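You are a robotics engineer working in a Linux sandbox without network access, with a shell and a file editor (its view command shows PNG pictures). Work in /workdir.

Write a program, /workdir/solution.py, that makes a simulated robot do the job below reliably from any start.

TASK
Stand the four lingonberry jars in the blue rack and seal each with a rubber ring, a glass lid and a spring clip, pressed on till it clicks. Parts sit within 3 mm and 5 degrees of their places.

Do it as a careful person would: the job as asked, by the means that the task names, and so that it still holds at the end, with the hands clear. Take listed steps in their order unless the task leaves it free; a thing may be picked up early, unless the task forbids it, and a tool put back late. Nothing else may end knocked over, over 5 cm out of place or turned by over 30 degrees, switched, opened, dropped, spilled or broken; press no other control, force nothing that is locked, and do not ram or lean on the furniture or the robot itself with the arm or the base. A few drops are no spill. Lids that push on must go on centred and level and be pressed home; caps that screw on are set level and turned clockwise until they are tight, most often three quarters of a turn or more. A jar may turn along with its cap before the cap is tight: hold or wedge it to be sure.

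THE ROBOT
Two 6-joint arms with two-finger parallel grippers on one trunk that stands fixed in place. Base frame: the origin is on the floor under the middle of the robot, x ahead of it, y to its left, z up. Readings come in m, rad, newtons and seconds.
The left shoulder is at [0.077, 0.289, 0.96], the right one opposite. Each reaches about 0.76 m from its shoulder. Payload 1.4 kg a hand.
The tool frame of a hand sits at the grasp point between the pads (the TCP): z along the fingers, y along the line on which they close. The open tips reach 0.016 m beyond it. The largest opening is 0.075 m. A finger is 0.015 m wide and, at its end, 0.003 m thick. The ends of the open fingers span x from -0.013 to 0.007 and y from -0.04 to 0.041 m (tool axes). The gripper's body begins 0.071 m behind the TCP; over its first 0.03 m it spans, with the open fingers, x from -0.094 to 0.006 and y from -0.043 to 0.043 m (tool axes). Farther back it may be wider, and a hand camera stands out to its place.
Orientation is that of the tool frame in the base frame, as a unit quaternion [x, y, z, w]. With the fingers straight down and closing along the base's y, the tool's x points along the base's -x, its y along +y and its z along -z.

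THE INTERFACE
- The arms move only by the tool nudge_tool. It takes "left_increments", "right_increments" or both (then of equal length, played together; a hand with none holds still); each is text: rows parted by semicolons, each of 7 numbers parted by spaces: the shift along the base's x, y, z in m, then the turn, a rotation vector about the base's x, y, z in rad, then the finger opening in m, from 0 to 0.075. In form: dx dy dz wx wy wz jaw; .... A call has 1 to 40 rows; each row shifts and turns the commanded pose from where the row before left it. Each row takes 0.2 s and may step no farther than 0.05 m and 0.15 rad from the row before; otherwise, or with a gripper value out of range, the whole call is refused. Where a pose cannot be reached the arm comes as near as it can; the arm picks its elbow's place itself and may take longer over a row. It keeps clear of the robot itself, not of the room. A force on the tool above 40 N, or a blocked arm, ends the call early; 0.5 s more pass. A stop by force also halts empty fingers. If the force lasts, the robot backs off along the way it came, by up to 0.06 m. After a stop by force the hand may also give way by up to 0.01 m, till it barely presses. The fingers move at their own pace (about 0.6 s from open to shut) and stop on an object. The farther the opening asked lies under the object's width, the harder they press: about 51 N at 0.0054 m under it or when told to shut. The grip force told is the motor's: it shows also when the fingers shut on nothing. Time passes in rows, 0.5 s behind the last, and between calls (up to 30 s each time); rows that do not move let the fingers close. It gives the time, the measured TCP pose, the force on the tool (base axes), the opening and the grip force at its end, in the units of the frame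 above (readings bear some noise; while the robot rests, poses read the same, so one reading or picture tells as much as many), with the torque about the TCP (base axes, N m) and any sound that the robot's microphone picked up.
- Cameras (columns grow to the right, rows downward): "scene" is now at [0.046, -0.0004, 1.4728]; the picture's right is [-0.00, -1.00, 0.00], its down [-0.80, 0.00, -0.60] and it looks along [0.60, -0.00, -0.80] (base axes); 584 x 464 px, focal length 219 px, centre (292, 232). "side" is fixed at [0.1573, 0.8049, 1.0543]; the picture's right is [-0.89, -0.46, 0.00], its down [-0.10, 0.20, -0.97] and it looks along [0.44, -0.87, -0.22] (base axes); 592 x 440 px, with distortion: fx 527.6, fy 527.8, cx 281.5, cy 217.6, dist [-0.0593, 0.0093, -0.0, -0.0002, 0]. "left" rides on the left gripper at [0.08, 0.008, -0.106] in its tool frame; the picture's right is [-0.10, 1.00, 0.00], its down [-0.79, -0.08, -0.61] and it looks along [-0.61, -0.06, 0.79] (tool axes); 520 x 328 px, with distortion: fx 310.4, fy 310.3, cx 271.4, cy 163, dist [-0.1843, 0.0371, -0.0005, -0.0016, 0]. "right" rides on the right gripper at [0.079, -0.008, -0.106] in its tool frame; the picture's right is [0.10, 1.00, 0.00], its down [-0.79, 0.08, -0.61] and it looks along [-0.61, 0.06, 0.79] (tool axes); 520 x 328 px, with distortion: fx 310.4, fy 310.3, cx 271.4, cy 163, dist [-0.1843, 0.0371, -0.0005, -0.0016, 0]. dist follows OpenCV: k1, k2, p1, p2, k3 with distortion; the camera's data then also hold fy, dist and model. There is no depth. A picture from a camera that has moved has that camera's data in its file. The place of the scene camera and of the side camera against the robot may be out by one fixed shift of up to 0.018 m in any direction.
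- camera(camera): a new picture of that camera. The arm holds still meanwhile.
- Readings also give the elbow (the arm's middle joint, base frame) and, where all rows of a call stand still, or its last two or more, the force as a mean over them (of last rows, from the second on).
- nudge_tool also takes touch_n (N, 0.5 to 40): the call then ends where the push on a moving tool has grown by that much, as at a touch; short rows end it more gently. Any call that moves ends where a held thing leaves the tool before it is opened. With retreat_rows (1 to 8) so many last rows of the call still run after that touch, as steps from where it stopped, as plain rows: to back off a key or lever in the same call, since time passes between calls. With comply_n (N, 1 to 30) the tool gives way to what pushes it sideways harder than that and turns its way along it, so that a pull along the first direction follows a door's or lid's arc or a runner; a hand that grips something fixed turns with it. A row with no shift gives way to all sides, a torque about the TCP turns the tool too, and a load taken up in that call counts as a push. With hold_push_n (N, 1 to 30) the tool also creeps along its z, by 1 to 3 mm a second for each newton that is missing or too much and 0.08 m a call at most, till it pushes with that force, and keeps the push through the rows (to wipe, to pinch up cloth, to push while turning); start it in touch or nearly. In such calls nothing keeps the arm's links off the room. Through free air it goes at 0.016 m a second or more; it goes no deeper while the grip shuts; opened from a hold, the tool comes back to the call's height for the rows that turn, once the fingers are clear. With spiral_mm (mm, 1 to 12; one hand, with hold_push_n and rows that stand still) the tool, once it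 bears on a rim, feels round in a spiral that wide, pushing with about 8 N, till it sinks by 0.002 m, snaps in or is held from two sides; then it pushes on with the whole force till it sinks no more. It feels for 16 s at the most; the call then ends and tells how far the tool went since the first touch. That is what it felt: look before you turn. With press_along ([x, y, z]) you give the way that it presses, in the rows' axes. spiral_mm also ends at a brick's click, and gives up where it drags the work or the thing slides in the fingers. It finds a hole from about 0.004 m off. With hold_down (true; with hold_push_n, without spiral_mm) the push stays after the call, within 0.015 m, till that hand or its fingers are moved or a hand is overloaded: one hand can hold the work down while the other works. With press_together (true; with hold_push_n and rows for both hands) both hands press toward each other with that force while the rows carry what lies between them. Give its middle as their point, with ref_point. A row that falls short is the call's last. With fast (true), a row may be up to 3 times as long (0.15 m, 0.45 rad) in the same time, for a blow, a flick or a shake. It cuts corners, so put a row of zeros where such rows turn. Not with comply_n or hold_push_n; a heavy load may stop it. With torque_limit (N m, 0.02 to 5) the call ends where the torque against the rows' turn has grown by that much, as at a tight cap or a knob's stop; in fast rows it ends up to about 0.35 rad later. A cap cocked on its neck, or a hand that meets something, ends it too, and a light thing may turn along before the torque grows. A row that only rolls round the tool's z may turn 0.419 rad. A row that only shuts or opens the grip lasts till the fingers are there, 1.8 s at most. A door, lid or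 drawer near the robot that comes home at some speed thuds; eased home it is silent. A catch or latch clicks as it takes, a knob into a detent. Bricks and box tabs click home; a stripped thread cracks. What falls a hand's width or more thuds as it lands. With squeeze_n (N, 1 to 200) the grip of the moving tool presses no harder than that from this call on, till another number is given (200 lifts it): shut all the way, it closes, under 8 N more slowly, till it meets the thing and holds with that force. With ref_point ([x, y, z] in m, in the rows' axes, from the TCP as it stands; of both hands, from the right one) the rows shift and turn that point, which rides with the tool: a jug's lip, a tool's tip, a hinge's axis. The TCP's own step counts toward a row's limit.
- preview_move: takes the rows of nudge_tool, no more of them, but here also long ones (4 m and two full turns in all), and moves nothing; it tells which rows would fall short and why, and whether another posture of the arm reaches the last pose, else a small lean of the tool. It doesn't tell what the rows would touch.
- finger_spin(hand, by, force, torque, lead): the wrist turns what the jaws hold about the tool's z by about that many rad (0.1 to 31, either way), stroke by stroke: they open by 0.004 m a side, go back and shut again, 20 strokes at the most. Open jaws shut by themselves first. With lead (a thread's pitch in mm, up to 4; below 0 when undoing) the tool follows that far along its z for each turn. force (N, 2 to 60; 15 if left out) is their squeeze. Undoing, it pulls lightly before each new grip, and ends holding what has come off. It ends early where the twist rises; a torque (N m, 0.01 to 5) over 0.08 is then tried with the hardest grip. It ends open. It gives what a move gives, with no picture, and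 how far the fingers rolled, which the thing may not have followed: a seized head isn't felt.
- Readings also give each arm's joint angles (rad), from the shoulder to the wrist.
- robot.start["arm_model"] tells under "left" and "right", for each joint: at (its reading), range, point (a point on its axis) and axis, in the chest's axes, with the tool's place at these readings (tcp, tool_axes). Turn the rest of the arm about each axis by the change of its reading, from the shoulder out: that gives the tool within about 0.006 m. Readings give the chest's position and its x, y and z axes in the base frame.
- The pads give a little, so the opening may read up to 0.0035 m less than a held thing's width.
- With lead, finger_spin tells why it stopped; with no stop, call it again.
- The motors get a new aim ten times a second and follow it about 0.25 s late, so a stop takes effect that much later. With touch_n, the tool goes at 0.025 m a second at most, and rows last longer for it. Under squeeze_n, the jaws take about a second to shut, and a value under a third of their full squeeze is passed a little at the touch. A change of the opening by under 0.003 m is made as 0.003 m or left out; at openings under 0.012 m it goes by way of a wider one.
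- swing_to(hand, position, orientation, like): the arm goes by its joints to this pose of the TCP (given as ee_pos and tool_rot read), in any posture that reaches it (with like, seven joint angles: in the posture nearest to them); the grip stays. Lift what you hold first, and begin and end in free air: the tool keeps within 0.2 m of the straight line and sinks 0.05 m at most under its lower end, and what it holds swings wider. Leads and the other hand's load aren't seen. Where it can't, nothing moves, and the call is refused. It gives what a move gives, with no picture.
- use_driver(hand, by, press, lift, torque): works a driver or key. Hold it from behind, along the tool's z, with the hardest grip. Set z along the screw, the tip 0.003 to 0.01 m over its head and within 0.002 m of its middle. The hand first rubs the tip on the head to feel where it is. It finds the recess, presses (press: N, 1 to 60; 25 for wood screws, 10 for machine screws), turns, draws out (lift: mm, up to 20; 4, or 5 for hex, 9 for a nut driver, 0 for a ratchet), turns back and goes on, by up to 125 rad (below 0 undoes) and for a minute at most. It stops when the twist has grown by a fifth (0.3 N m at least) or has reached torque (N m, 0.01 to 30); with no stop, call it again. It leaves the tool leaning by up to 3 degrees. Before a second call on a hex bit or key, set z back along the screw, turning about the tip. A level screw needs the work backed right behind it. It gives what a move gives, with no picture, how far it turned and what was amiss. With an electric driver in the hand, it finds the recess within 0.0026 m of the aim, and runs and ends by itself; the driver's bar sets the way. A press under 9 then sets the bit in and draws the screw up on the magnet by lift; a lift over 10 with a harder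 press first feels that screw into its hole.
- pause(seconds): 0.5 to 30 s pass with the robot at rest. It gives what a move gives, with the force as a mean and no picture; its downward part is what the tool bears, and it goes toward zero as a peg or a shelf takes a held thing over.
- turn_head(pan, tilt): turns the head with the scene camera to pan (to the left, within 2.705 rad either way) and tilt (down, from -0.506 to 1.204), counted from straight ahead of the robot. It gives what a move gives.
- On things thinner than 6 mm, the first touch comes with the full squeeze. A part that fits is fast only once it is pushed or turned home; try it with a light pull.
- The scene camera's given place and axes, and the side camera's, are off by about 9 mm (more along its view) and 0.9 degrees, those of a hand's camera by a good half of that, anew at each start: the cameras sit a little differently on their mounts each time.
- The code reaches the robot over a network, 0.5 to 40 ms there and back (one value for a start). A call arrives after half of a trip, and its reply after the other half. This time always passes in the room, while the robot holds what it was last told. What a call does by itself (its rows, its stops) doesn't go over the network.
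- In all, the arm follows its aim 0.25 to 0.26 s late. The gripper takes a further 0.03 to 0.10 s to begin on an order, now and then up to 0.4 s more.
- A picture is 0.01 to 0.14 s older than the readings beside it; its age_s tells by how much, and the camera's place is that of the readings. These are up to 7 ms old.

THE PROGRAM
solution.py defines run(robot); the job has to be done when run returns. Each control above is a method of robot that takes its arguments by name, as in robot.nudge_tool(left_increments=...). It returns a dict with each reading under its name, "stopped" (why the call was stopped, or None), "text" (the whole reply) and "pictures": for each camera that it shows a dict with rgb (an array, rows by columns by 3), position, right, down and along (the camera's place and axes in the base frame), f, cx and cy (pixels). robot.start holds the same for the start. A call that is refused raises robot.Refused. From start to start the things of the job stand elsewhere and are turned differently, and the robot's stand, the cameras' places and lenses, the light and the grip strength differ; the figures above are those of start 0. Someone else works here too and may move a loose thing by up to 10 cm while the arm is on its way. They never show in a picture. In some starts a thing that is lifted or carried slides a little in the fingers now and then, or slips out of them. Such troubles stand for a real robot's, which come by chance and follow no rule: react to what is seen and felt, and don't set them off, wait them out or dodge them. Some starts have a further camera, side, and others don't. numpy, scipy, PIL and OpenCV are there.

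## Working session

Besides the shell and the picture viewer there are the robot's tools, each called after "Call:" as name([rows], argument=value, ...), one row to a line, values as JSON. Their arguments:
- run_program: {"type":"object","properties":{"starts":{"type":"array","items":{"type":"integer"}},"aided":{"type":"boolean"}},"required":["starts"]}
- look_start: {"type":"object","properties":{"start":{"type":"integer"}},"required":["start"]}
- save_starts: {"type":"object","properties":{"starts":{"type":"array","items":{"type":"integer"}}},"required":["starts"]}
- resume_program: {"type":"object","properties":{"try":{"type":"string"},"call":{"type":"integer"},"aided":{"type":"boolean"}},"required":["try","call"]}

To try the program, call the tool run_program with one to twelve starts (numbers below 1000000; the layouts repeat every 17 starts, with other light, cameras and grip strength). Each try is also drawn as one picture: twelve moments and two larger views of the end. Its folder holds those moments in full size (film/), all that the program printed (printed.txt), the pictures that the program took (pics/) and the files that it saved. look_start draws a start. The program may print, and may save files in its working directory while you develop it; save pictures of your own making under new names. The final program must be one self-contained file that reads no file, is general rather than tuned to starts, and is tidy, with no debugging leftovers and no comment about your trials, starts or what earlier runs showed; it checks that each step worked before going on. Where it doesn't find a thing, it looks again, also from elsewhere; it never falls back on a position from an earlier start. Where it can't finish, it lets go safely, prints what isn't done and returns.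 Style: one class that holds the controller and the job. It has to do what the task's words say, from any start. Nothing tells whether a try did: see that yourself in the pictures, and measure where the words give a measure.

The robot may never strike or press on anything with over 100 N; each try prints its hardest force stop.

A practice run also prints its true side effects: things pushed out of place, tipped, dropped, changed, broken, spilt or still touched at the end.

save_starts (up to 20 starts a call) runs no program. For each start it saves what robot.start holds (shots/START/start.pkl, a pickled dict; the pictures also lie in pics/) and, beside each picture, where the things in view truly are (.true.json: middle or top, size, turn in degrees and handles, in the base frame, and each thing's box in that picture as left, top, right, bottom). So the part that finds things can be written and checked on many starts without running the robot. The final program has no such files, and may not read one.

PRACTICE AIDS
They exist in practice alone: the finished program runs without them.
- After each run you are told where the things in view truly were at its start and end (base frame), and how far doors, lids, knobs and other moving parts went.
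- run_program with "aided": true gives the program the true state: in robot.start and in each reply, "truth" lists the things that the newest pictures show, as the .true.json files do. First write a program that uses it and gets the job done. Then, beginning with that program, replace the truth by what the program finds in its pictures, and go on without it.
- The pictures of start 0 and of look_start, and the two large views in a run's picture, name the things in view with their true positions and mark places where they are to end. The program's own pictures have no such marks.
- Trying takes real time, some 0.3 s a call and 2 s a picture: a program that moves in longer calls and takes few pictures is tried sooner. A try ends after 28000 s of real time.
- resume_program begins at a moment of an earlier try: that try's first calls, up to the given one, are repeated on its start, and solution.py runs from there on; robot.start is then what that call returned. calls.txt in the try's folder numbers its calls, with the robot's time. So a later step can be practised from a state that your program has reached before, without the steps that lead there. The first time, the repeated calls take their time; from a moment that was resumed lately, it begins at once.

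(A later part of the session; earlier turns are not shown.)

```bash
cd /workdir && ls && ls runs | tail -20 && cat src/a_base.py
```

```text
__pycache__
an1.py
an2.py
an3.py
build.sh
cal0.pkl
cal0.py
cal1.py
cal2.pkl
cal2.py
ck
dev.py
dev2.py
dev3.py
ds.py
fing0.py
job.py
kin0.py
kin1.py
last.sh
lay.py
m1.py
mont.py
pics
plt.py
runs
shots
solution.py
src
start0
sv.py
t0.py
t1.py
t2.py
t3.py
t4.py
t5.py
t6.py
up.py
v
vis0.py
wrap.py
026_start0
027_start0
028_start1
029_start1
030_start1
031_start2
031_start5
032_start5
033_start13
033_start14
033_start16
033_start4
033_start7
033_start9
034_start0
034_start2
035_start0
035_start1
036_start1
036_start18
"""Stands four jars in a rack and seals each with a rubber ring, a glass lid and a spring clip."""
from itertools import permutations
from types import SimpleNamespace as Record

import cv2
import numpy as np

X, Y, UP = np.eye(3)
FINGERS_DOWN = np.diag([-1.0, 1.0, -1.0])
DEG = np.pi / 180
MM = 0.001

# The arm: link lengths, joint ranges, and the joints' dead bands (rad) and stiffness (N m per rad).
UPPER_ARM, FOREARM, FOREARM_BEND, WRIST = 0.264, np.hypot(0.245, 0.06), np.arctan2(0.06, 0.245), 0.074
WRIST_TO_TCP = np.array([0.044, 0.0, 0.1663])
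JOINT_LOW = np.array([-2.5, -1.53, 0.04, -1.53, 0.04, -2.05])
JOINT_HIGH = np.array([2.5, 2.05, 3.05, 1.53, 3.1, 2.05])
DEAD_BAND = np.array([0.005, 0.016, -0.012, 0.011, 0.009, 0.007])
STIFFNESS = np.array([80.0, 80.0, 80.0, 10.0, 10.0, 10.0])
FADE = (1.7, 1.5, 1.3, 1.15, 1.0, 0.85, 0.7)

# The hand in its tool frame. A finger's outline is (x, thickness, z), round from the back of the pad.
OPEN = 0.075
FINGER = MM * np.array([(-35.9, 0, -30), (-29.2, 0, -20), (-22.4, 0, -10), (-16, 0, 0), (-9.4, 0, 8), (-1.9, 0, 16),
                        (9, 0, 16), (9, 2.7, 16), (9, 4.7, 5), (9, 6.2, -5), (9, 8.8, -15), (9, 13.2, -25),
                        (9, 17.3, -35), (9, 21.4, -45)])
FINGER_ROOT = MM * np.array([(-63, 0, -38), (-94, 0, -50), (-94, 22, -68), (9, 22, -68), (9, 0, -68)])
PAD = MM * np.array([2.5, 0.0, 9.0])
PIVOT = MM * np.array([1.0, 0.0, 3.0])
LEANS = np.arange(-10, 41, 5) * DEG
PALM = MM * np.array([(x, y, -68) for x in (-100, 6) for y in (-64, 64)])
HAND = MM * np.array([(x, y, z) for x in (-94, -60, -27, 6) for y in (-55, -18, 18, 55) for z in (-71, -101)]
                     + [(88 + x, y, -117 + z) for x in (-20, 0, 20) for y in (-22, 0, 22) for z in (-20, 0, 20)]
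                     + [(x, 0, -125) for x in (20, 45)])
BASE_FRONT, BASE_TOP = 0.170, 0.890

# Heights in the base frame, and the rack.
TABLE, BOARD, ON_PUCK, PLATE = 0.740, 0.750, 0.766, 0.746
PLATE_RADIUS, WELL_OFFSET, RIM_OUTER, RIM_INNER, RIM_HEIGHT = 0.110, 0.050, 0.0317, 0.0278, 0.014

# The parts in the order in which they go on. Heights count from a part's underside: `seat` is where that lies in the
# finished rack, `top` the height of its most telling outline, `tips` that of the fingertips that hold it. `approach`
# and `width` are the hand's opening before and in the grip; `sure` is the least score that shows the part is there.
PARTS = {"jar": Record(seat=0.7475, top=0.061, tips=0.047, approach=OPEN, width=0.057, force=25, sure=0.5),
         "ring": Record(seat=0.812, top=0.002, tips=-0.009, approach=OPEN, width=0.0254, force=200, sure=0.75),
         "lid": Record(seat=0.8145, top=0.011, tips=0.003, approach=OPEN, width=0.055, force=20, sure=0.62),
         "clip": Record(seat=0.8045, top=0.026, tips=0.030, approach=0.05, width=0.0143, force=15, sure=0.54)}


# ---------------------------------------------------------------- geometry

def turn(vector):
    """The rotation matrix of a rotation vector."""
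    return cv2.Rodrigues(np.asarray(vector, float))[0]


def turn_between(first, second):
    """The rotation vector, in base axes, that takes one orientation to another."""
    return cv2.Rodrigues(second @ first.T)[0].ravel()


def from_quaternion(quaternion):
    sine = np.linalg.norm(quaternion[:3])
    return turn(np.asarray(quaternion[:3]) / max(sine, 1e-9) * 2 * np.arctan2(sine, quaternion[3]))


def unit(vectors):
    return vectors / (np.linalg.norm(vectors, axis=-1, keepdims=True) + 1e-12)


def flat(vector):
    return np.array([vector[0], vector[1], 0.0])


def apart(first, second):
    """The horizontal distance between two points."""
    return np.hypot(first[0] - second[0], first[1] - second[1])


def angle_between(first, second):
    return np.arccos(np.clip(first @ second, -1, 1))


def tilt_to(axis):
    """The smallest rotation that takes the vertical to this axis."""
    return turn(unit(np.cross(UP, axis)) * angle_between(UP, axis))


def circle(count, radius=1.0, height=0.0):
    angles = np.arange(count) * 2 * np.pi / count
    return np.stack([radius * np.cos(angles), radius * np.sin(angles), np.full(count, height)], 1)


def hand_frame(yaw, lean):
    """Fingers down, leaning by `lean` toward the direction `yaw`, with the camera behind them."""
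    return turn(UP * yaw) @ turn(-Y * lean) @ FINGERS_DOWN


def grasp_pose(kind, position, axis, yaw, lean):
    """The tool pose that holds a part with its axis through the middle of the pads."""
    hand, tilt = hand_frame(yaw, lean), tilt_to(axis)
    height = PARTS[kind].tips + np.max((PAD - FINGER[5:7]) @ hand[2])
    return position + axis * height - tilt @ hand @ PAD, tilt @ hand


def solve(residual, x, spread, scale, rounds=2):
    """Robust Gauss-Newton fit of x, which is expected within `spread` of zero."""
    for _ in range(rounds):
        errors = residual(x)
        slopes = np.stack([(residual(x + 0.01 * step) - errors) / 0.01 for step in np.diag(spread)], 1)
        weights = 1 / (scale ** 2 + errors ** 2)
        normal = slopes.T @ (slopes * weights[:, None]) + np.eye(len(x))
        x = x - spread * np.linalg.solve(normal, slopes.T @ (weights * errors) + x / spread)
    return x


# ---------------------------------------------------------------- kinematics (side: +1 left, -1 right)

def shoulder(side):
    return np.array([0.06, 0.3 * side, 0.96])


def bearing(side, point):
    offset = point - shoulder(side)
    return np.arctan2(offset[1], offset[0])


def chain(side, q):
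    """The places of shoulder, elbow, wrist and hand, and the tool's orientation."""
    slope = q[1] + q[2] - np.pi / 2
    pitch = slope + q[3] - np.pi / 2
    swing = turn(UP * -side * q[0])
    links = [(0.02, 0, 0), (UPPER_ARM * np.sin(q[1]), 0, UPPER_ARM * np.cos(q[1])),
             (FOREARM * np.cos(FOREARM_BEND - slope), 0, FOREARM * np.sin(FOREARM_BEND - slope)),
             (-WRIST * np.sin(pitch), 0, -WRIST * np.cos(pitch))]
    frame = swing @ turn(Y * pitch) @ turn(X * side * (q[4] - np.pi / 2)) @ turn(UP * side * q[5]) @ FINGERS_DOWN
    return shoulder(side) + np.cumsum(links, 0) @ swing.T, frame


def forward(side, q):
    places, frame = chain(side, q)
    return places[3] + frame @ WRIST_TO_TCP, frame


def inverse(side, position, frame):
    """The joint angles for a tool pose, and how much farther the elbow could stretch."""
    hand = position - frame @ WRIST_TO_TCP - shoulder(side)
    swing = np.arctan2(hand[1], hand[0])
    local = turn(UP * -swing) @ frame @ FINGERS_DOWN
    pitch = np.arctan2(local[0, 2], local[2, 2])
    out = np.hypot(hand[0], hand[1]) + WRIST * np.sin(pitch) - 0.02
    high = hand[2] + WRIST * np.cos(pitch)
    span = np.hypot(out, high)
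    cosine = (span ** 2 + UPPER_ARM ** 2 - FOREARM ** 2) / (2 * span * UPPER_ARM)
    upper = np.arctan2(high, out) + np.arccos(np.clip(cosine, -1, 1))
    slope = FOREARM_BEND - np.arctan2(high - UPPER_ARM * np.sin(upper), out - UPPER_ARM * np.cos(upper))
    q = [-side * swing, np.pi / 2 - upper, slope + upper, np.pi / 2 + pitch - slope,
         np.pi / 2 - side * np.arcsin(np.clip(local[1, 2], -1, 1)), side * np.arctan2(local[1, 0], local[1, 1])]
    return np.array(q), UPPER_ARM + FOREARM - span


def weight_torques(side, q):
    """Roughly what each joint bears of the arm's own weight, in units of 10 N m."""
    places, frame = chain(side, q)
    swing = turn(UP * -side * q[0])
    pitch = q[1] + q[2] + q[3] - np.pi
    axes = np.array([UP, swing[:, 1], swing[:, 1], swing[:, 1], side * swing @ turn(Y * pitch)[:, 0], -side * frame[:, 2]])
    centres = np.array([places[:2].mean(0), places[1:3].mean(0), places[3], places[3] + 0.06 * frame[:, 2]])
    borne = np.array([1.3, 1.0, 0.45, 0.9]) * (np.arange(6)[:, None] <= np.array([1, 2, 3, 5]))
    levers = borne @ centres - borne.sum(1)[:, None] * places[[0, 0, 1, 2, 3, 3]]
    return 0.981 * (levers[:, 0] * axes[:, 1] - levers[:, 1] * axes[:, 0])


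def joint_errors(side, q, flaws):
    """How far the links lie from the motors' readings. flaws: six offsets, six compliances, the base's shift."""
    return flaws[:6] + flaws[6:12] * weight_torques(side, q)


def true_pose(side, q, flaws):
    position, frame = forward(side, q + joint_errors(side, q, flaws))
    return position + flaws[12:], frame


def pad_moves(side, q):
    """How the middle of the pads moves with each joint."""
    places = [position + frame @ PAD for position, frame in (forward(side, q + step) for step in 1e-4 * np.eye(7, 6))]
    return (np.array(places[:6]) - places[6]) / 1e-4


def dither(side, q):
    """A joint step that breaks every joint's friction while the pads nearly stay where they are."""
    moves = pad_moves(side, q)
    step = DEAD_BAND.copy()
    step[1] += 0.035 * max(np.linalg.norm(moves[0]) - 0.3, 0)
    step[4] *= -np.sign(moves[0] @ moves[4])
    step[3] *= -np.sign(moves[3] @ (step[1:3] @ moves[1:3]))
    return step


# ---------------------------------------------------------------- pictures

def make_view(picture):
    return Record(rgb=np.asarray(picture["rgb"], np.float32), origin=np.array(picture["position"], float),
                  axes=np.array([picture["right"], picture["down"], picture["along"]], float).T,
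                  focal=np.array([picture["f"], picture.get("fy", picture["f"])]),
                  centre=np.array([picture["cx"], picture["cy"]], float),
                  lens=np.array(picture.get("dist", np.zeros(5)), float),
                  hidden=np.zeros(np.shape(picture["rgb"])[:2], np.uint8))


def changed(record, **fields):
    return Record(**{**vars(record), **fields})


def project(view, points):
    local = (points - view.origin) @ view.axes
    x, y = np.moveaxis(local[..., :2] / np.maximum(local[..., 2:], 0.01), -1, 0)
    k1, k2, p1, p2, k3 = view.lens
    r2 = np.minimum(x * x + y * y, 2.5)
    radial = 1 + r2 * (k1 + r2 * (k2 + r2 * k3))
    bent = [x * radial + 2 * p1 * x * y + p2 * (r2 + 2 * x * x), y * radial + p1 * (r2 + 2 * y * y) + 2 * p2 * x * y]
    return np.stack(bent, -1) * view.focal + view.centre


def on_level(view, pixels, height):
    """Where the rays through these pixels meet a horizontal plane."""
    pixels = np.asarray(pixels, float)
    plain = cv2.undistortPointsIter(((pixels - view.centre) / view.focal).reshape(-1, 1, 2), np.eye(3), view.lens,
                                    None, None, (cv2.TERM_CRITERIA_COUNT, 20, 0)).reshape(pixels.shape)
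    rays = np.concatenate([plain, np.ones_like(plain[..., :1])], -1) @ view.axes.T
    return view.origin + rays * (height - view.origin[2]) / np.minimum(rays[..., 2:], -0.01)


def sample(image, pixels):
    grid = np.clip(pixels, -9, 9999).reshape(-1, pixels.shape[-2], 2).astype(np.float32)
    values = cv2.remap(image, grid, None, cv2.INTER_LINEAR, borderMode=cv2.BORDER_REPLICATE)
    return values.reshape(pixels.shape[:-1] + image.shape[2:])


def in_sight(view, pixels):
    rows, columns = view.hidden.shape
    inside = (pixels.min(-1) > 3) & (pixels[..., 0] < columns - 4) & (pixels[..., 1] < rows - 4)
    return inside & (sample(view.hidden, pixels) == 0)


def paint(mask, view, points):
    """Fills the outline of a convex body."""
    pixels = np.clip(project(view, points), -4000, 4000).round().astype(np.int32)
    cv2.fillConvexPoly(mask, cv2.convexHull(pixels), 255)


def find_edges(view, pixels, normals, reach, tone):
    """Looks along each normal for the place where `tone` falls most (without one: where the colour changes most).
    Gives how far along it lies, and how strong it is."""
    steps = np.arange(-reach - 4, reach + 4.1, 0.5)
    across = normals[:, ::-1] * (-1, 1)
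    lines = pixels[:, None] + normals[:, None] * steps[:, None]
    colours = sum(sample(view.rgb, lines + across[:, None] * shift) for shift in (-1, 0, 1)) / 3
    if tone is None:
        levels = np.log(colours + 15)
        falls = np.linalg.norm(levels[:, 5:-11] - levels[:, 11:-5], axis=2)
    else:
        levels = tone(colours)
        falls = levels[:, 4:-12] - levels[:, 12:-4]
    each = np.arange(len(pixels))
    best = np.argmax(falls * (1 - 0.3 * (steps[8:-8] / reach) ** 2), 1)
    near = best[:, None] + np.arange(4, 13)
    change = unit(colours[each, best + 4] - colours[each, best + 12])
    slopes = np.einsum("ntc,nc->nt", colours[each[:, None], near - 1] - colours[each[:, None], near + 1], change)
    weights = np.maximum(slopes - 0.5 * slopes.max(1, keepdims=True), 0) + 1e-9
    offsets = (weights * steps[near]).sum(1) / weights.sum(1)
    return offsets, falls[each, best] * in_sight(view, pixels + normals * offsets[:, None])


def trace(view, outline, position, frame, reach):
    """Finds a body's edges near where they should be. `outline(eye)` gives, in the body's own frame, curves as
    (points, tangents, tone, least strength); a curve runs anticlockwise round its inside as the eye sees it."""
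    found = []
    for points, tangents, tone, least in outline((view.origin - position) @ frame):
        pixels = project(view, position + points @ frame.T)
        along = unit(project(view, position + (points + 1e-4 * unit(tangents)) @ frame.T) - pixels)
        normals = along[:, ::-1] * (-1, 1)
        seen = in_sight(view, pixels) if len(points) else np.zeros(0, bool)
        if seen.any():
            offsets, strength = find_edges(view, pixels[seen], normals[seen], reach, tone)
            found.append((points[seen], pixels[seen] + normals[seen] * offsets[:, None], normals[seen], offsets,
                          strength > least))
    if not found:
        return Record(points=np.zeros((0, 3)), pixels=np.zeros((0, 2)), normals=np.zeros((0, 2)), seen=0, hits=0)
    points, pixels, normals, offsets, good = (np.concatenate(column) for column in zip(*found))
    return Record(points=points[good], pixels=pixels[good], normals=normals[good], seen=len(good),
                  hits=np.sum(good & (np.abs(offsets) < 1.2)))


def align(views, outline, position, frame, spread, reaches):
    """Moves a body from a guessed pose till its outline lies on the edges in the pictures. `spread` is how far it may
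    be expected to shift and turn. Gives the pose, the count of outline points in sight, and the share that fit."""
    x = np.zeros(6)
    for reach in reaches:
        traces = [trace(view, outline, position + x[:3], turn(x[3:]) @ frame, reach) for view in views]

        def residual(x):
            moved = turn(x[3:]) @ frame
            return np.concatenate([((project(view, position + x[:3] + edges.points @ moved.T) - edges.pixels)
                                    * edges.normals).sum(1) for view, edges in zip(views, traces)])

        x = solve(residual, x, np.asarray(spread, float), max(reach / 4, 0.6))
    position, frame = position + x[:3], turn(x[3:]) @ frame
    traces = [trace(view, outline, position, frame, 2) for view in views]
    seen = sum(edges.seen for edges in traces)
    return Record(position=position, frame=frame, seen=seen, fit=sum(edges.hits for edges in traces) / max(seen, 1))


def blobs(mask, least):
    """The pixels of each patch in a mask that has at least this area, largest first."""
    count, labels, stats, _ = cv2.connectedComponentsWithStats(mask.astype(np.uint8))
    order = [i for i in np.argsort(-stats[:, 4]) if i and stats[i, 4] >= least]
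    return [np.argwhere(labels == i)[:, ::-1] for i in order]


def darkness(colours):
    return -np.log(colours.max(-1) + 15)


def blueness(colours):
    return np.log((colours[..., 2] + 12) / (colours[..., 0] + 12))


# ---------------------------------------------------------------- outlines

def finger_outline(opening):
    pieces = [(a + (b - a) * share, b - a) for a, b in zip(FINGER, FINGER[1:]) for share in (0.15, 0.38, 0.62, 0.85)]
    points, tangents = (np.array(column) for column in zip(*pieces))
    curves = [((points + Y * opening / 2) * (1, side, 1), -side * tangents * (1, side, 1), darkness, 0.3)
              for side in (-1, 1)]
    return lambda eye: curves


def finger_points(opening):
    return [(np.vstack([FINGER, FINGER_ROOT]) + Y * opening / 2) * (1, side, 1) for side in (-1, 1)]


def well_places():
    return [WELL_OFFSET * np.array([x, y, 0.0]) for x in (-1, 1) for y in (-1, 1)]


def plate_outline(eye):
    round_ = circle(90)
    far = (PLATE_RADIUS * round_ - eye)[:, :2] * round_[:, :2] @ (1, 1) > 0
    return [(PLATE_RADIUS * round_ + UP * np.where(far, 0, TABLE - PLATE)[:, None], np.cross(UP, round_), blueness, 0.25)]


def rack_outline(eye):
    """The plate's far edge and both sides of each rim, from the middle of the plate's top."""
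    round_ = circle(90)
    round_ = round_[(PLATE_RADIUS * round_ - eye)[:, :2] * round_[:, :2] @ (1, 1) > 0]
    curves = [(PLATE_RADIUS * round_, np.cross(UP, round_), blueness, 0.25)]
    round_ = circle(36)
    for radius, sense in ((RIM_OUTER, -1), (RIM_INNER, 1)):
        points = np.vstack([well + radius * round_ for well in well_places()])
        outward = np.tile(round_, (4, 1))
        raised = sense * ((points - eye) * outward).sum(1) < 0
        curves.append((points + UP * RIM_HEIGHT * raised[:, None], sense * np.cross(UP, outward), blueness, 0.25))
    return curves


def cylinder(radius, bottom, top, count=12):
    return np.vstack([circle(count, radius, bottom), circle(count, radius, top)])


# Each part's bulk in its own frame, whose origin is the middle of its underside.
BODY = {"jar": cylinder(0.029, 0, 0.073), "ring": cylinder(0.029, 0, 0.004), "lid": cylinder(0.028, 0, 0.013),
        "clip": cylinder(0.036, 0, 0.045)}


def drum(eye, radius, bottom, top, creases=False, spacing=0.004):
    """Points and tangents on an upright cylinder's silhouette, and on its near rims if `creases`."""
    round_ = circle(int(2 * np.pi * radius / spacing) + 8)
    side_seen = round_ @ eye > radius
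    points, tangents, outward = [], [], []
    for height, sense in ((bottom, -1), (top, 1)):
        end_seen = sense * (eye[2] - height) > 0
        keep = (side_seen | end_seen) if creases else (side_seen != end_seen)
        points.append(radius * round_[keep] + UP * height)
        tangents.append(np.cross(UP, round_[keep]))
        outward.append(round_[keep] if end_seen else np.tile(UP * sense, (keep.sum(), 1)))
    if np.hypot(*eye[:2]) > 1.5 * radius:
        heights = np.arange(bottom + spacing / 2, top, spacing)[:, None]
        for sense in (-1, 1):
            out = turn(UP * sense * np.arccos(radius / np.hypot(*eye[:2]))) @ unit(flat(eye))
            points.append(radius * out + UP * heights)
            tangents.append(UP + 0 * heights)
            outward.append(out + 0 * heights)
    points, tangents, outward = np.vstack(points), np.vstack(tangents), np.vstack(outward)
    return points, tangents * np.sign((np.cross(tangents, outward) * (points - eye)).sum(1))[:, None]


def crossing(eye, points, height):
    """Where the line from each point to the eye passes this height; far away if it doesn't."""
    share = (height - points[:, 2:]) / (eye[2] - points[:, 2:] + 1e-9)
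    return np.where((share > 1e-3) & (share < 1), points + (eye - points) * share, 9.0)


def unless_behind(eye, curve, *drums):
    """The part of a curve that no drum (radius, bottom, top) hides."""
    points, tangents = curve
    seen = np.ones(len(points), bool)
    for radius, bottom, top in drums:
        for height in np.linspace(bottom, top, int((top - bottom) / 0.005) + 2):
            seen &= np.linalg.norm(crossing(eye, points, height)[:, :2], axis=1) > radius - 0.0002
    return points[seen], tangents[seen]


def hoop(eye, radius, height, spacing=0.004):
    round_ = circle(int(2 * np.pi * radius / spacing) + 8)
    return radius * round_ + UP * height, np.cross(UP, round_) * np.sign(eye[2] - height)


def redness(colours):
    return np.log((colours[..., 0] + 12) / (colours[..., 1] + 12))


def greenness(colours):
    return -redness(colours)


S = dict(jar=MM * np.array([24.2, 4.7, 54.4, 18.4, 66.8, 29.0, 60.0, 63.1, 26.4, 1.3]),
         lid=MM * np.array([27.5, 11.3, 27.5, 1.0]),
         ring=MM * np.array([28.5, 1.1, 2.5, 21.05, 3.7]),
         clip=MM * np.array([4.6, 11.0, 25.8, 28.1, 25.8, 30.8, 23.0, 30.1, 2.9, 33.9, 11.0, 26.5, 7.6, 32.2, 44.1]))


def jar_outline(eye):
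    g = S["jar"]
    fruit, heap, flange = (g[0], g[1], g[2]), (g[3], g[2], g[4]), (g[5], g[6], g[7])
    curves = [(*unless_behind(eye, drum(eye, *flange), fruit, heap), None, 0.05),
              (*unless_behind(eye, drum(eye, g[8], g[9], g[6]), flange), None, 0.05)]
    if eye[2] - g[4] > 0.4 * np.hypot(*eye[:2]):
        return curves + [(*unless_behind(eye, hoop(eye, g[0], g[2], 0.003), heap), redness, 0.06),
                         (*hoop(eye, g[3], g[4], 0.003), redness, 0.06)]
    return curves + [(*unless_behind(eye, drum(eye, *fruit), heap), redness, 0.06),
                     (*unless_behind(eye, drum(eye, *heap), fruit), redness, 0.06)]


def lid_outline(eye):
    g = S["lid"]
    return [(*hoop(eye, g[0], g[1], 0.003), greenness, 0.05),
            (*unless_behind(eye, drum(eye, g[2], g[3] - 0.001, g[3]), (g[2], 0.003, g[1])), None, 0.05)]


def ring_outline(eye):
    g = S["ring"]
    inner, tangents = hoop(eye, g[3], g[4])
    return [(*drum(eye, *g[:3], spacing=0.003), redness, 0.08), (inner, -tangents, redness, 0.08)]


def squashed_outline(width):
    """A ring that is squeezed along its y to this width."""
    squash = np.array([1, width / 0.057, 1])
    return lambda eye: [(points * squash, tangents * squash, None, 0.08)
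                        for points, tangents in (drum(eye, 0.0285, 0.001, 0.0025, spacing=0.002),
                                                 hoop(eye, 0.0228, 0.002, 0.002))]


def clip_outline(eye):
    g = S["clip"]
    profile = np.array([(g[1], 0, g[2]), (g[3], 0, g[4]), (g[5], 0, g[6]), (g[7], 0, g[8]), (g[9], 0, 0)])
    strip = [(a + (b - a) * share + Y * g[0] * side, b - a) for a, b, count in zip(profile, profile[1:], (7, 1, 3, 2))
             for share in (np.arange(count) + 0.5) / count for side in (-1, 1)]
    strip += [(profile[i] + Y * g[0] * share, Y) for i in (1, 2, 3, 4) for share in (-0.4, 0.4)]
    points, tangents = (np.array(column) for column in zip(*strip))
    turns = [turn(UP * i * 2 * np.pi / 3) for i in range(3)]
    points, tangents = np.vstack([points @ each.T for each in turns]), np.vstack([tangents @ each.T for each in turns])
    covered = np.zeros(len(points), bool)
    for each in turns:
        over = crossing(eye, points, g[4]) @ each
        covered |= (over[:, 0] > 0) & (over[:, 0] < g[5]) & (np.abs(over[:, 1]) < g[0]) & (points[:, 2] < g[6])
    knob, hub = (g[12], g[13], g[14]), (g[10], g[11], g[11] + 0.001)
    return [(*unless_behind(eye, (points[~covered], tangents[~covered]), knob, hub), None, 0.04),
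            (*unless_behind(eye, hoop(eye, *hub[:2]), knob), None, 0.04),
            (*drum(eye, *knob, creases=True, spacing=0.003), None, 0.04)]


def stack_outline(count):
    """A jar with the first parts on it: `count` is 1 for the jar alone, 2 with its ring, 3 with the lid as well."""
    ring_at, lid_at = (UP * (PARTS[kind].seat - PARTS["jar"].seat) for kind in ("ring", "lid"))

    def outline(eye):
        curves = jar_outline(eye)
        if count >= 2:
            rim, tangents = drum(eye - ring_at, 0.0285, 0.001, 0.0025, spacing=0.002)
            curves = [(*unless_behind(eye, curves[1][:2], (0.029, 0.06, 0.067)), None, 0.05), (rim + ring_at, tangents, None, 0.05)]
            if count == 2:
                curves.append((*hoop(eye, 0.0184, 0.0668, 0.003), None, 0.05))
        if count >= 3:
            curves = [(*unless_behind(eye, curve[:2], (0.0275, 0.067, 0.078)), *curve[2:]) for curve in curves]
            curves.append((*hoop(eye, 0.0275, lid_at[2] + 0.0113, 0.002), greenness, 0.05))
        return curves

    return outline


OUTLINE = {"jar": jar_outline, "ring": ring_outline, "lid": lid_outline, "clip": clip_outline}
```

```bash
cd /workdir && cat src/c_arm.py
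```

```text
# ---------------------------------------------------------------- the controller and the job

class Preserver:
    def __init__(self, robot):
        self.robot = robot
        self.reading = robot.start
        self.heard = ""
        self.rack = None
        self.rack_sightings = []
        self.things = []
        self.pucks = []
        self.wells = [Record(place=place, stack=[], failures=0) for place in well_places()]
        self.arms = [self.make_arm("left", 1), self.make_arm("right", -1)]

    def make_arm(self, name, side):
        arm = Record(name=name, side=side, flaws=np.zeros(15), bias=np.zeros(6), jaw=OPEN, load=None, parked=False)
        position, frame = arm.command = arm.aim = self.measured(arm)
        view = make_view(self.robot.start["pictures"][name])
        arm.mount = (view.origin - position) @ frame, frame.T @ view.axes
        return arm

    # ------------------------------------------------------------ moving

    def measured(self, arm):
        return np.array(self.reading[arm.name + "_ee_pos"]), from_quaternion(self.reading[arm.name + "_tool_rot"])

    def joints(self, arm):
        return inverse(arm.side, *self.measured(arm))[0]

    def pose(self, arm):
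        """Where the tool truly is, as far as the arm's flaws are known."""
        return true_pose(arm.side, self.joints(arm), arm.flaws)

    def opening(self, arm):
        return self.reading[arm.name + "_gripper_width"]

    def motor_angles(self, arm, position, frame):
        q = inverse(arm.side, position - arm.flaws[12:], frame)[0]
        return q - joint_errors(arm.side, q, arm.flaws)

    def slack(self, arm, position, frame):
        """How far, in about rad, a pose lies within the arm's reach; below zero it lies outside."""
        q, stretch = inverse(arm.side, position - arm.flaws[12:], frame)
        q = q - joint_errors(arm.side, q, arm.flaws)
        to_stretch = min(q[2], np.pi) - FOREARM_BEND - 0.3 if stretch > 0 else -1
        return min(np.min(q - JOINT_LOW) - 0.04, np.min(JOINT_HIGH - q) - 0.04, to_stretch)

    def send(self, arm, targets, jaws=None, **options):
        """Plays one row for each set of motor angles. Tells whether all of them ran."""
        rows, arm.parked = [], False
        position, frame = arm.command
        for q, jaw in zip(targets, jaws or [arm.jaw] * len(targets)):
            new_position, new_frame = forward(arm.side, q)
            step = np.r_[new_position - position, turn_between(frame, new_frame)]
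            parts = int(max(np.linalg.norm(step[:3]) / 0.049, np.linalg.norm(step[3:]) / 0.148)) + 1
            rows += [" ".join(f"{value:.6f}" for value in (*step / parts, jaw))] * parts
            position, frame, arm.jaw = new_position, new_frame, jaw
        for first in range(0, len(rows), 40):
            self.reading = self.robot.nudge_tool(**{arm.name + "_increments": ";".join(rows[first:first + 40])}, **options)
            self.heard += "".join(line for line in self.reading["text"].splitlines() if line.startswith("heard"))
            if self.reading["stopped"] or "out of reach" in self.reading["text"]:
                arm.command, arm.aim = self.measured(arm), self.pose(arm)
                return False
        arm.command = position, frame
        return True

    def grip(self, arm, jaw, force=200):
        return self.send(arm, [inverse(arm.side, *arm.command)[0]], [jaw], squeeze_n=force)

    def line(self, arm, position, frame, step):
        """Motor angles along the straight line from the present aim to a new one."""
        start, start_frame = arm.aim
        rotation = turn_between(start_frame, frame)
        count = int(max(np.linalg.norm(position - start) / step, np.linalg.norm(rotation) / 0.08)) + 1
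        arm.aim = position, frame
        return [self.motor_angles(arm, start + (position - start) * share, turn(rotation * share) @ start_frame)
                for share in np.arange(1, count + 1) / count]

    def glide(self, arm, position, frame=None, step=0.005, settle=True):
        """A precise straight move. A small dither keeps the joints from sticking. In free air it then fades out, and
        what is left between aim and reading is made up for in later moves."""
        path = self.line(arm, position, arm.aim[1] if frame is None else frame, step)
        goal, shake = path[-1], dither(arm.side, path[-1])
        sizes = [1.15] * len(path) + list(FADE if settle else FADE[-2:]) + [0]
        path += [goal] * (len(sizes) - len(path))
        done = self.send(arm, [q + arm.bias + shake * size * (-1) ** i for i, (q, size) in enumerate(zip(path, sizes))])
        if done and settle:
            arm.bias = np.clip(arm.bias + 0.8 * (goal - self.joints(arm)), -0.04, 0.04)
        return done

    def pushed(self, arm, path):
        """The path from the present reading, with each moving joint led by its dead band."""
        lead = np.abs(dither(arm.side, path[0])) * np.clip((path[-1] - path[0]) / 0.002, -1, 1)
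        return [q + arm.bias + 0.8 * lead for q in path[1:]]

    def slide(self, arm, shift, step=0.015):
        """A smooth straight move without dither."""
        start = self.motor_angles(arm, *arm.aim)
        return self.send(arm, self.pushed(arm, [start] + self.line(arm, arm.aim[0] + shift, arm.aim[1], step)))

    def sweep(self, arm, poses):
        """Motor angles through these poses, even in the joints and short enough for one row each."""
        corners = [self.motor_angles(arm, *pose) for pose in poses]
        path = []
        for first, second in zip(corners, corners[1:]):
            (start, start_frame), (end, end_frame) = forward(arm.side, first), forward(arm.side, second)
            count = int(max(np.linalg.norm(end - start) / 0.035, np.linalg.norm(turn_between(start_frame, end_frame)) / 0.13,
                            np.abs(second - first).max() / 0.13)) + 1
            path += [first + (second - first) * i / count for i in range(1, count + 1)]
        return path

    def raised(self, arm, pose, height):
        """The pose lifted to at least this height, and drawn toward the arm's own circle as far as needed."""
        position, frame = pose
        position = flat(position) + UP * max(position[2], height)
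        outward = unit(flat(position - shoulder(arm.side)))
        inward = outward * np.sign(apart(position, shoulder(arm.side)) - 0.3)
        for back in np.arange(0, 0.15, 0.01):
            if self.slack(arm, position - inward * back, frame) > 0:
                return position - inward * back, frame
        return pose

    def travel(self, arm, position, frame):
        """A quick move through free air, as low as the things on the table allow."""
        start, goal = arm.aim, (position, frame)
        obstacles = self.obstacles()
        wanted = min([0.025] + [self.room(arm, *pose, obstacles) - 0.002 for pose in (start, goal)])
        options = []
        for height in np.arange(min(start[0][2], position[2]), 1.01, 0.015).tolist() + [1.01]:
            corners = [start, self.raised(arm, start, height), self.raised(arm, goal, height), goal]
            path = self.sweep(arm, corners)
            poses = [true_pose(arm.side, q, arm.flaws) for q in path]
            room = min(self.room(arm, *pose, obstacles)
                       - min(0.025, wanted + 0.5 * min(apart(pose[0], start[0]), apart(pose[0], position)))
                       for pose in poses)
            options.append((room, path))
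            if room >= 0:
                break
        arm.aim = goal
        path = max(options, key=lambda option: option[0])[1]
        return self.send(arm, [q + arm.bias for q in path])

    def park(self, arm):
        position = np.array([0.27, 0.46 * arm.side, 0.99])
        arm.parked = arm.parked or self.travel(arm, position, hand_frame(bearing(arm.side, position), 0))

    def make_way(self, arm):
        """Parks the other arm."""
        self.park(self.arms[arm.side > 0])

    # ------------------------------------------------------------ room for the hand

    def obstacles(self, *without):
        """Upright cylinders (x, y, radius, top) that the hand has to keep clear of."""
        found = [(*shoulder(arm.side)[:2], 0.065, 1.05) for arm in self.arms]
        if self.rack:
            found.append((*self.rack.position[:2], PLATE_RADIUS, PLATE + 0.034))
        without += tuple(arm.load.thing for arm in self.arms if arm.load)
        for thing in self.things:
            if not any(thing is other for other in without):
                points = thing.position + BODY[thing.kind] @ thing.frame.T
                middle = points.mean(0)
                found.append((*middle[:2], np.linalg.norm((points - middle)[:, :2], axis=1).max(), points[:, 2].max()))
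        return np.array(found + [(*puck[:2], 0.024, ON_PUCK + 0.005) for puck in self.pucks])

    def room(self, arm, position, frame, obstacles, opening=None):
        """The least gap to the obstacles, the boards and the robot's base plate: of the hand as it is, with its load,
        or of the bare hand at a given opening."""
        points = [HAND] + finger_points(arm.jaw if opening is None else opening)
        if arm.load and opening is None:
            points.append(arm.load.position + BODY[arm.load.thing.kind] @ arm.load.frame.T)
        points = position + np.vstack(points) @ frame.T
        beside = np.linalg.norm(points[:, None, :2] - obstacles[:, :2], axis=2) - obstacles[:, 2]
        gaps = np.maximum(beside, points[:, 2:] - obstacles[:, 3])
        return min(gaps.min(), np.maximum(points[:, 0] - BASE_FRONT, points[:, 2] - BASE_TOP).min(),
                   points[:len(HAND), 2].min() - BOARD)

    # ------------------------------------------------------------ looking

    def picture(self, arm):
        """A picture of the hand's camera, placed in the room by the arm's true pose."""
        view = make_view(self.robot.camera(camera=arm.name)["pictures"][arm.name])
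        view.joints, view.opening = self.joints(arm), self.opening(arm)
        return self.placed(arm, view)

    def placed(self, arm, view):
        position, frame = view.tool = true_pose(arm.side, view.joints, arm.flaws)
        view.origin, view.axes = position + frame @ arm.mount[0], frame @ arm.mount[1]
        view.hidden = np.zeros_like(view.hidden)
        for points in finger_points(view.opening) + [PALM]:
            paint(view.hidden, view, position + points @ frame.T)
        view.hidden = cv2.dilate(view.hidden, np.ones((9, 9), np.uint8))
        return view

    def vantage(self, arm, target, distance, yaw, lean):
        """The pose from which the target shows above the fingertips in the hand's picture."""
        frame = hand_frame(bearing(arm.side, target) + yaw, lean)
        origin, axes = arm.mount
        return target - frame @ (origin + distance * unit(axes[:, 2] - 0.22 * axes[:, 1])), frame

    def look_at(self, arm, target, distance, yaw=0.0, lean=0.0, lowest=0.86):
        """Takes a picture of a place, from as near to the wished yaw and lean as the arm can get."""
        self.make_way(arm)
        options = []
        obstacles = self.obstacles()
        for more_yaw in np.arange(-90, 91, 15) * DEG:
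            for more_lean in np.arange(-30, 41, 5) * DEG:
                for farther in (0, 0.03, 0.06, 0.1):
                    position, frame = self.vantage(arm, target, distance + farther, yaw + more_yaw, lean + more_lean)
                    cost = abs(more_yaw) + 2 * abs(more_lean) + 8 * farther
                    if position[2] >= lowest and self.slack(arm, position, frame) > 0:
                        options.append((cost, position, frame))
        for _, position, frame in sorted(options, key=lambda option: option[0]):
            eye = position + frame @ arm.mount[0]
            edge = eye[0] + (target[0] - 0.05 - eye[0]) * max(eye[2] - BASE_TOP, 0) / (eye[2] - target[2])
            if edge > BASE_FRONT and self.room(arm, position, frame, obstacles) > 0.03:
                self.travel(arm, position, frame)
                self.grip(arm, arm.jaw)
                return self.picture(arm)
        return None

    # ------------------------------------------------------------ calibration

    def find_fingers(self, arm, views):
        """Finds how the camera truly sits on the hand, from where the open fingers show."""
        view = changed(views[0], rgb=np.max([view.rgb for view in views], 0), origin=arm.mount[0], axes=arm.mount[1],
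                       hidden=np.zeros_like(views[0].hidden))
        found = align([view], finger_outline(OPEN), np.zeros(3), np.eye(3), [0.008] * 6, (40, 30, 20, 14, 8, 5, 3, 2, 2))
        if found.fit > 0.6:
            arm.mount = (view.origin - found.position) @ found.frame, found.frame.T @ view.axes
        return found.fit > 0.6

    def calibrate(self):
        """Fits both arms' flaws, and the rack's place, to all sightings of the rack."""
        def rack_pose(x):
            return np.array([x[30], x[31], PLATE]), turn(UP * x[32])

        def residual(x):
            rack, rack_frame = rack_pose(x)
            errors = []
            for arm, q, offset, relative in self.rack_sightings:
                position, frame = true_pose(arm.side, q, x[:15] if arm.side > 0 else x[15:30])
                camera = frame @ arm.mount[1]
                seen = turn(UP * round(turn_between(camera @ relative, rack_frame)[2] / (np.pi / 2)) * np.pi / 2)
                seen = seen @ camera @ relative
                errors += [(position + frame @ arm.mount[0] + camera @ offset - rack) / MM,
                           np.cross(rack_frame.T, seen.T).sum(0) / 2 / 0.004]
            return np.concatenate(errors)

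        spread = np.r_[np.tile([0.03] * 6 + [0.05] * 6 + [0.005] * 3, 2), 1, 1, 1]
        x = np.r_[self.arms[0].flaws, self.arms[1].flaws, self.rack.position[:2], turn_between(np.eye(3), self.rack.frame)[2]]
        for scale in (30, 5, 1, 1):
            x = solve(residual, x, spread, scale, 1)
        self.rack.position, self.rack.frame = rack_pose(x)
        for arm, flaws in zip(self.arms, (x[:15], x[15:30])):
            aim = self.motor_angles(arm, *arm.aim)
            arm.flaws = flaws
            arm.aim = true_pose(arm.side, aim, flaws)

    def learn_arm(self, arm):
        """Looks at the rack from several postures to learn how far the arm truly lies from its readings."""
        fingers_found, views, count = False, [], 0
        postures = [(0, 0, 0.33), (45, -10, 0.3), (-45, 10, 0.3), (0, 25, 0.33), (0, -15, 0.3), (20, 10, 0.36), (-20, 0, 0.36)]
        for yaw, lean, distance in postures:
            view = self.look_at(arm, self.rack.position, distance, yaw * DEG, lean * DEG, 0.88 if count else 0.92)
            if view is None:
                continue
            views.append(view)
            if len(views) <= 3 or not fingers_found:
                fingers_found = self.find_fingers(arm, views)
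            found = find_rack(self.placed(arm, view), self.rack.position)
            if found:
                if not self.rack_sightings:
                    self.rack.frame = turn(UP * turn_between(np.eye(3), found.frame)[2])
                self.rack_sightings.append((arm, view.joints, (found.position - view.origin) @ view.axes,
                                            view.axes.T @ found.frame))
                self.calibrate()
                count += 1
            if count >= 4 and fingers_found:
                return True
        return count >= 2 and fingers_found

    def spot_rack(self):
        """Finds the rack's rough place with the head's camera."""
        for pan, tilt in ((0, 1.05), (0.3, 1.2), (-0.3, 1.2), (0, 0.85)):
            self.reading = self.robot.turn_head(pan=pan, tilt=tilt)
            middle = blue_disc(make_view(self.robot.camera(camera="scene")["pictures"]["scene"]), X * 0.4, 0.45)
            if middle is not None:
                self.rack = Record(position=middle, frame=np.eye(3))
                return True
        return False
```

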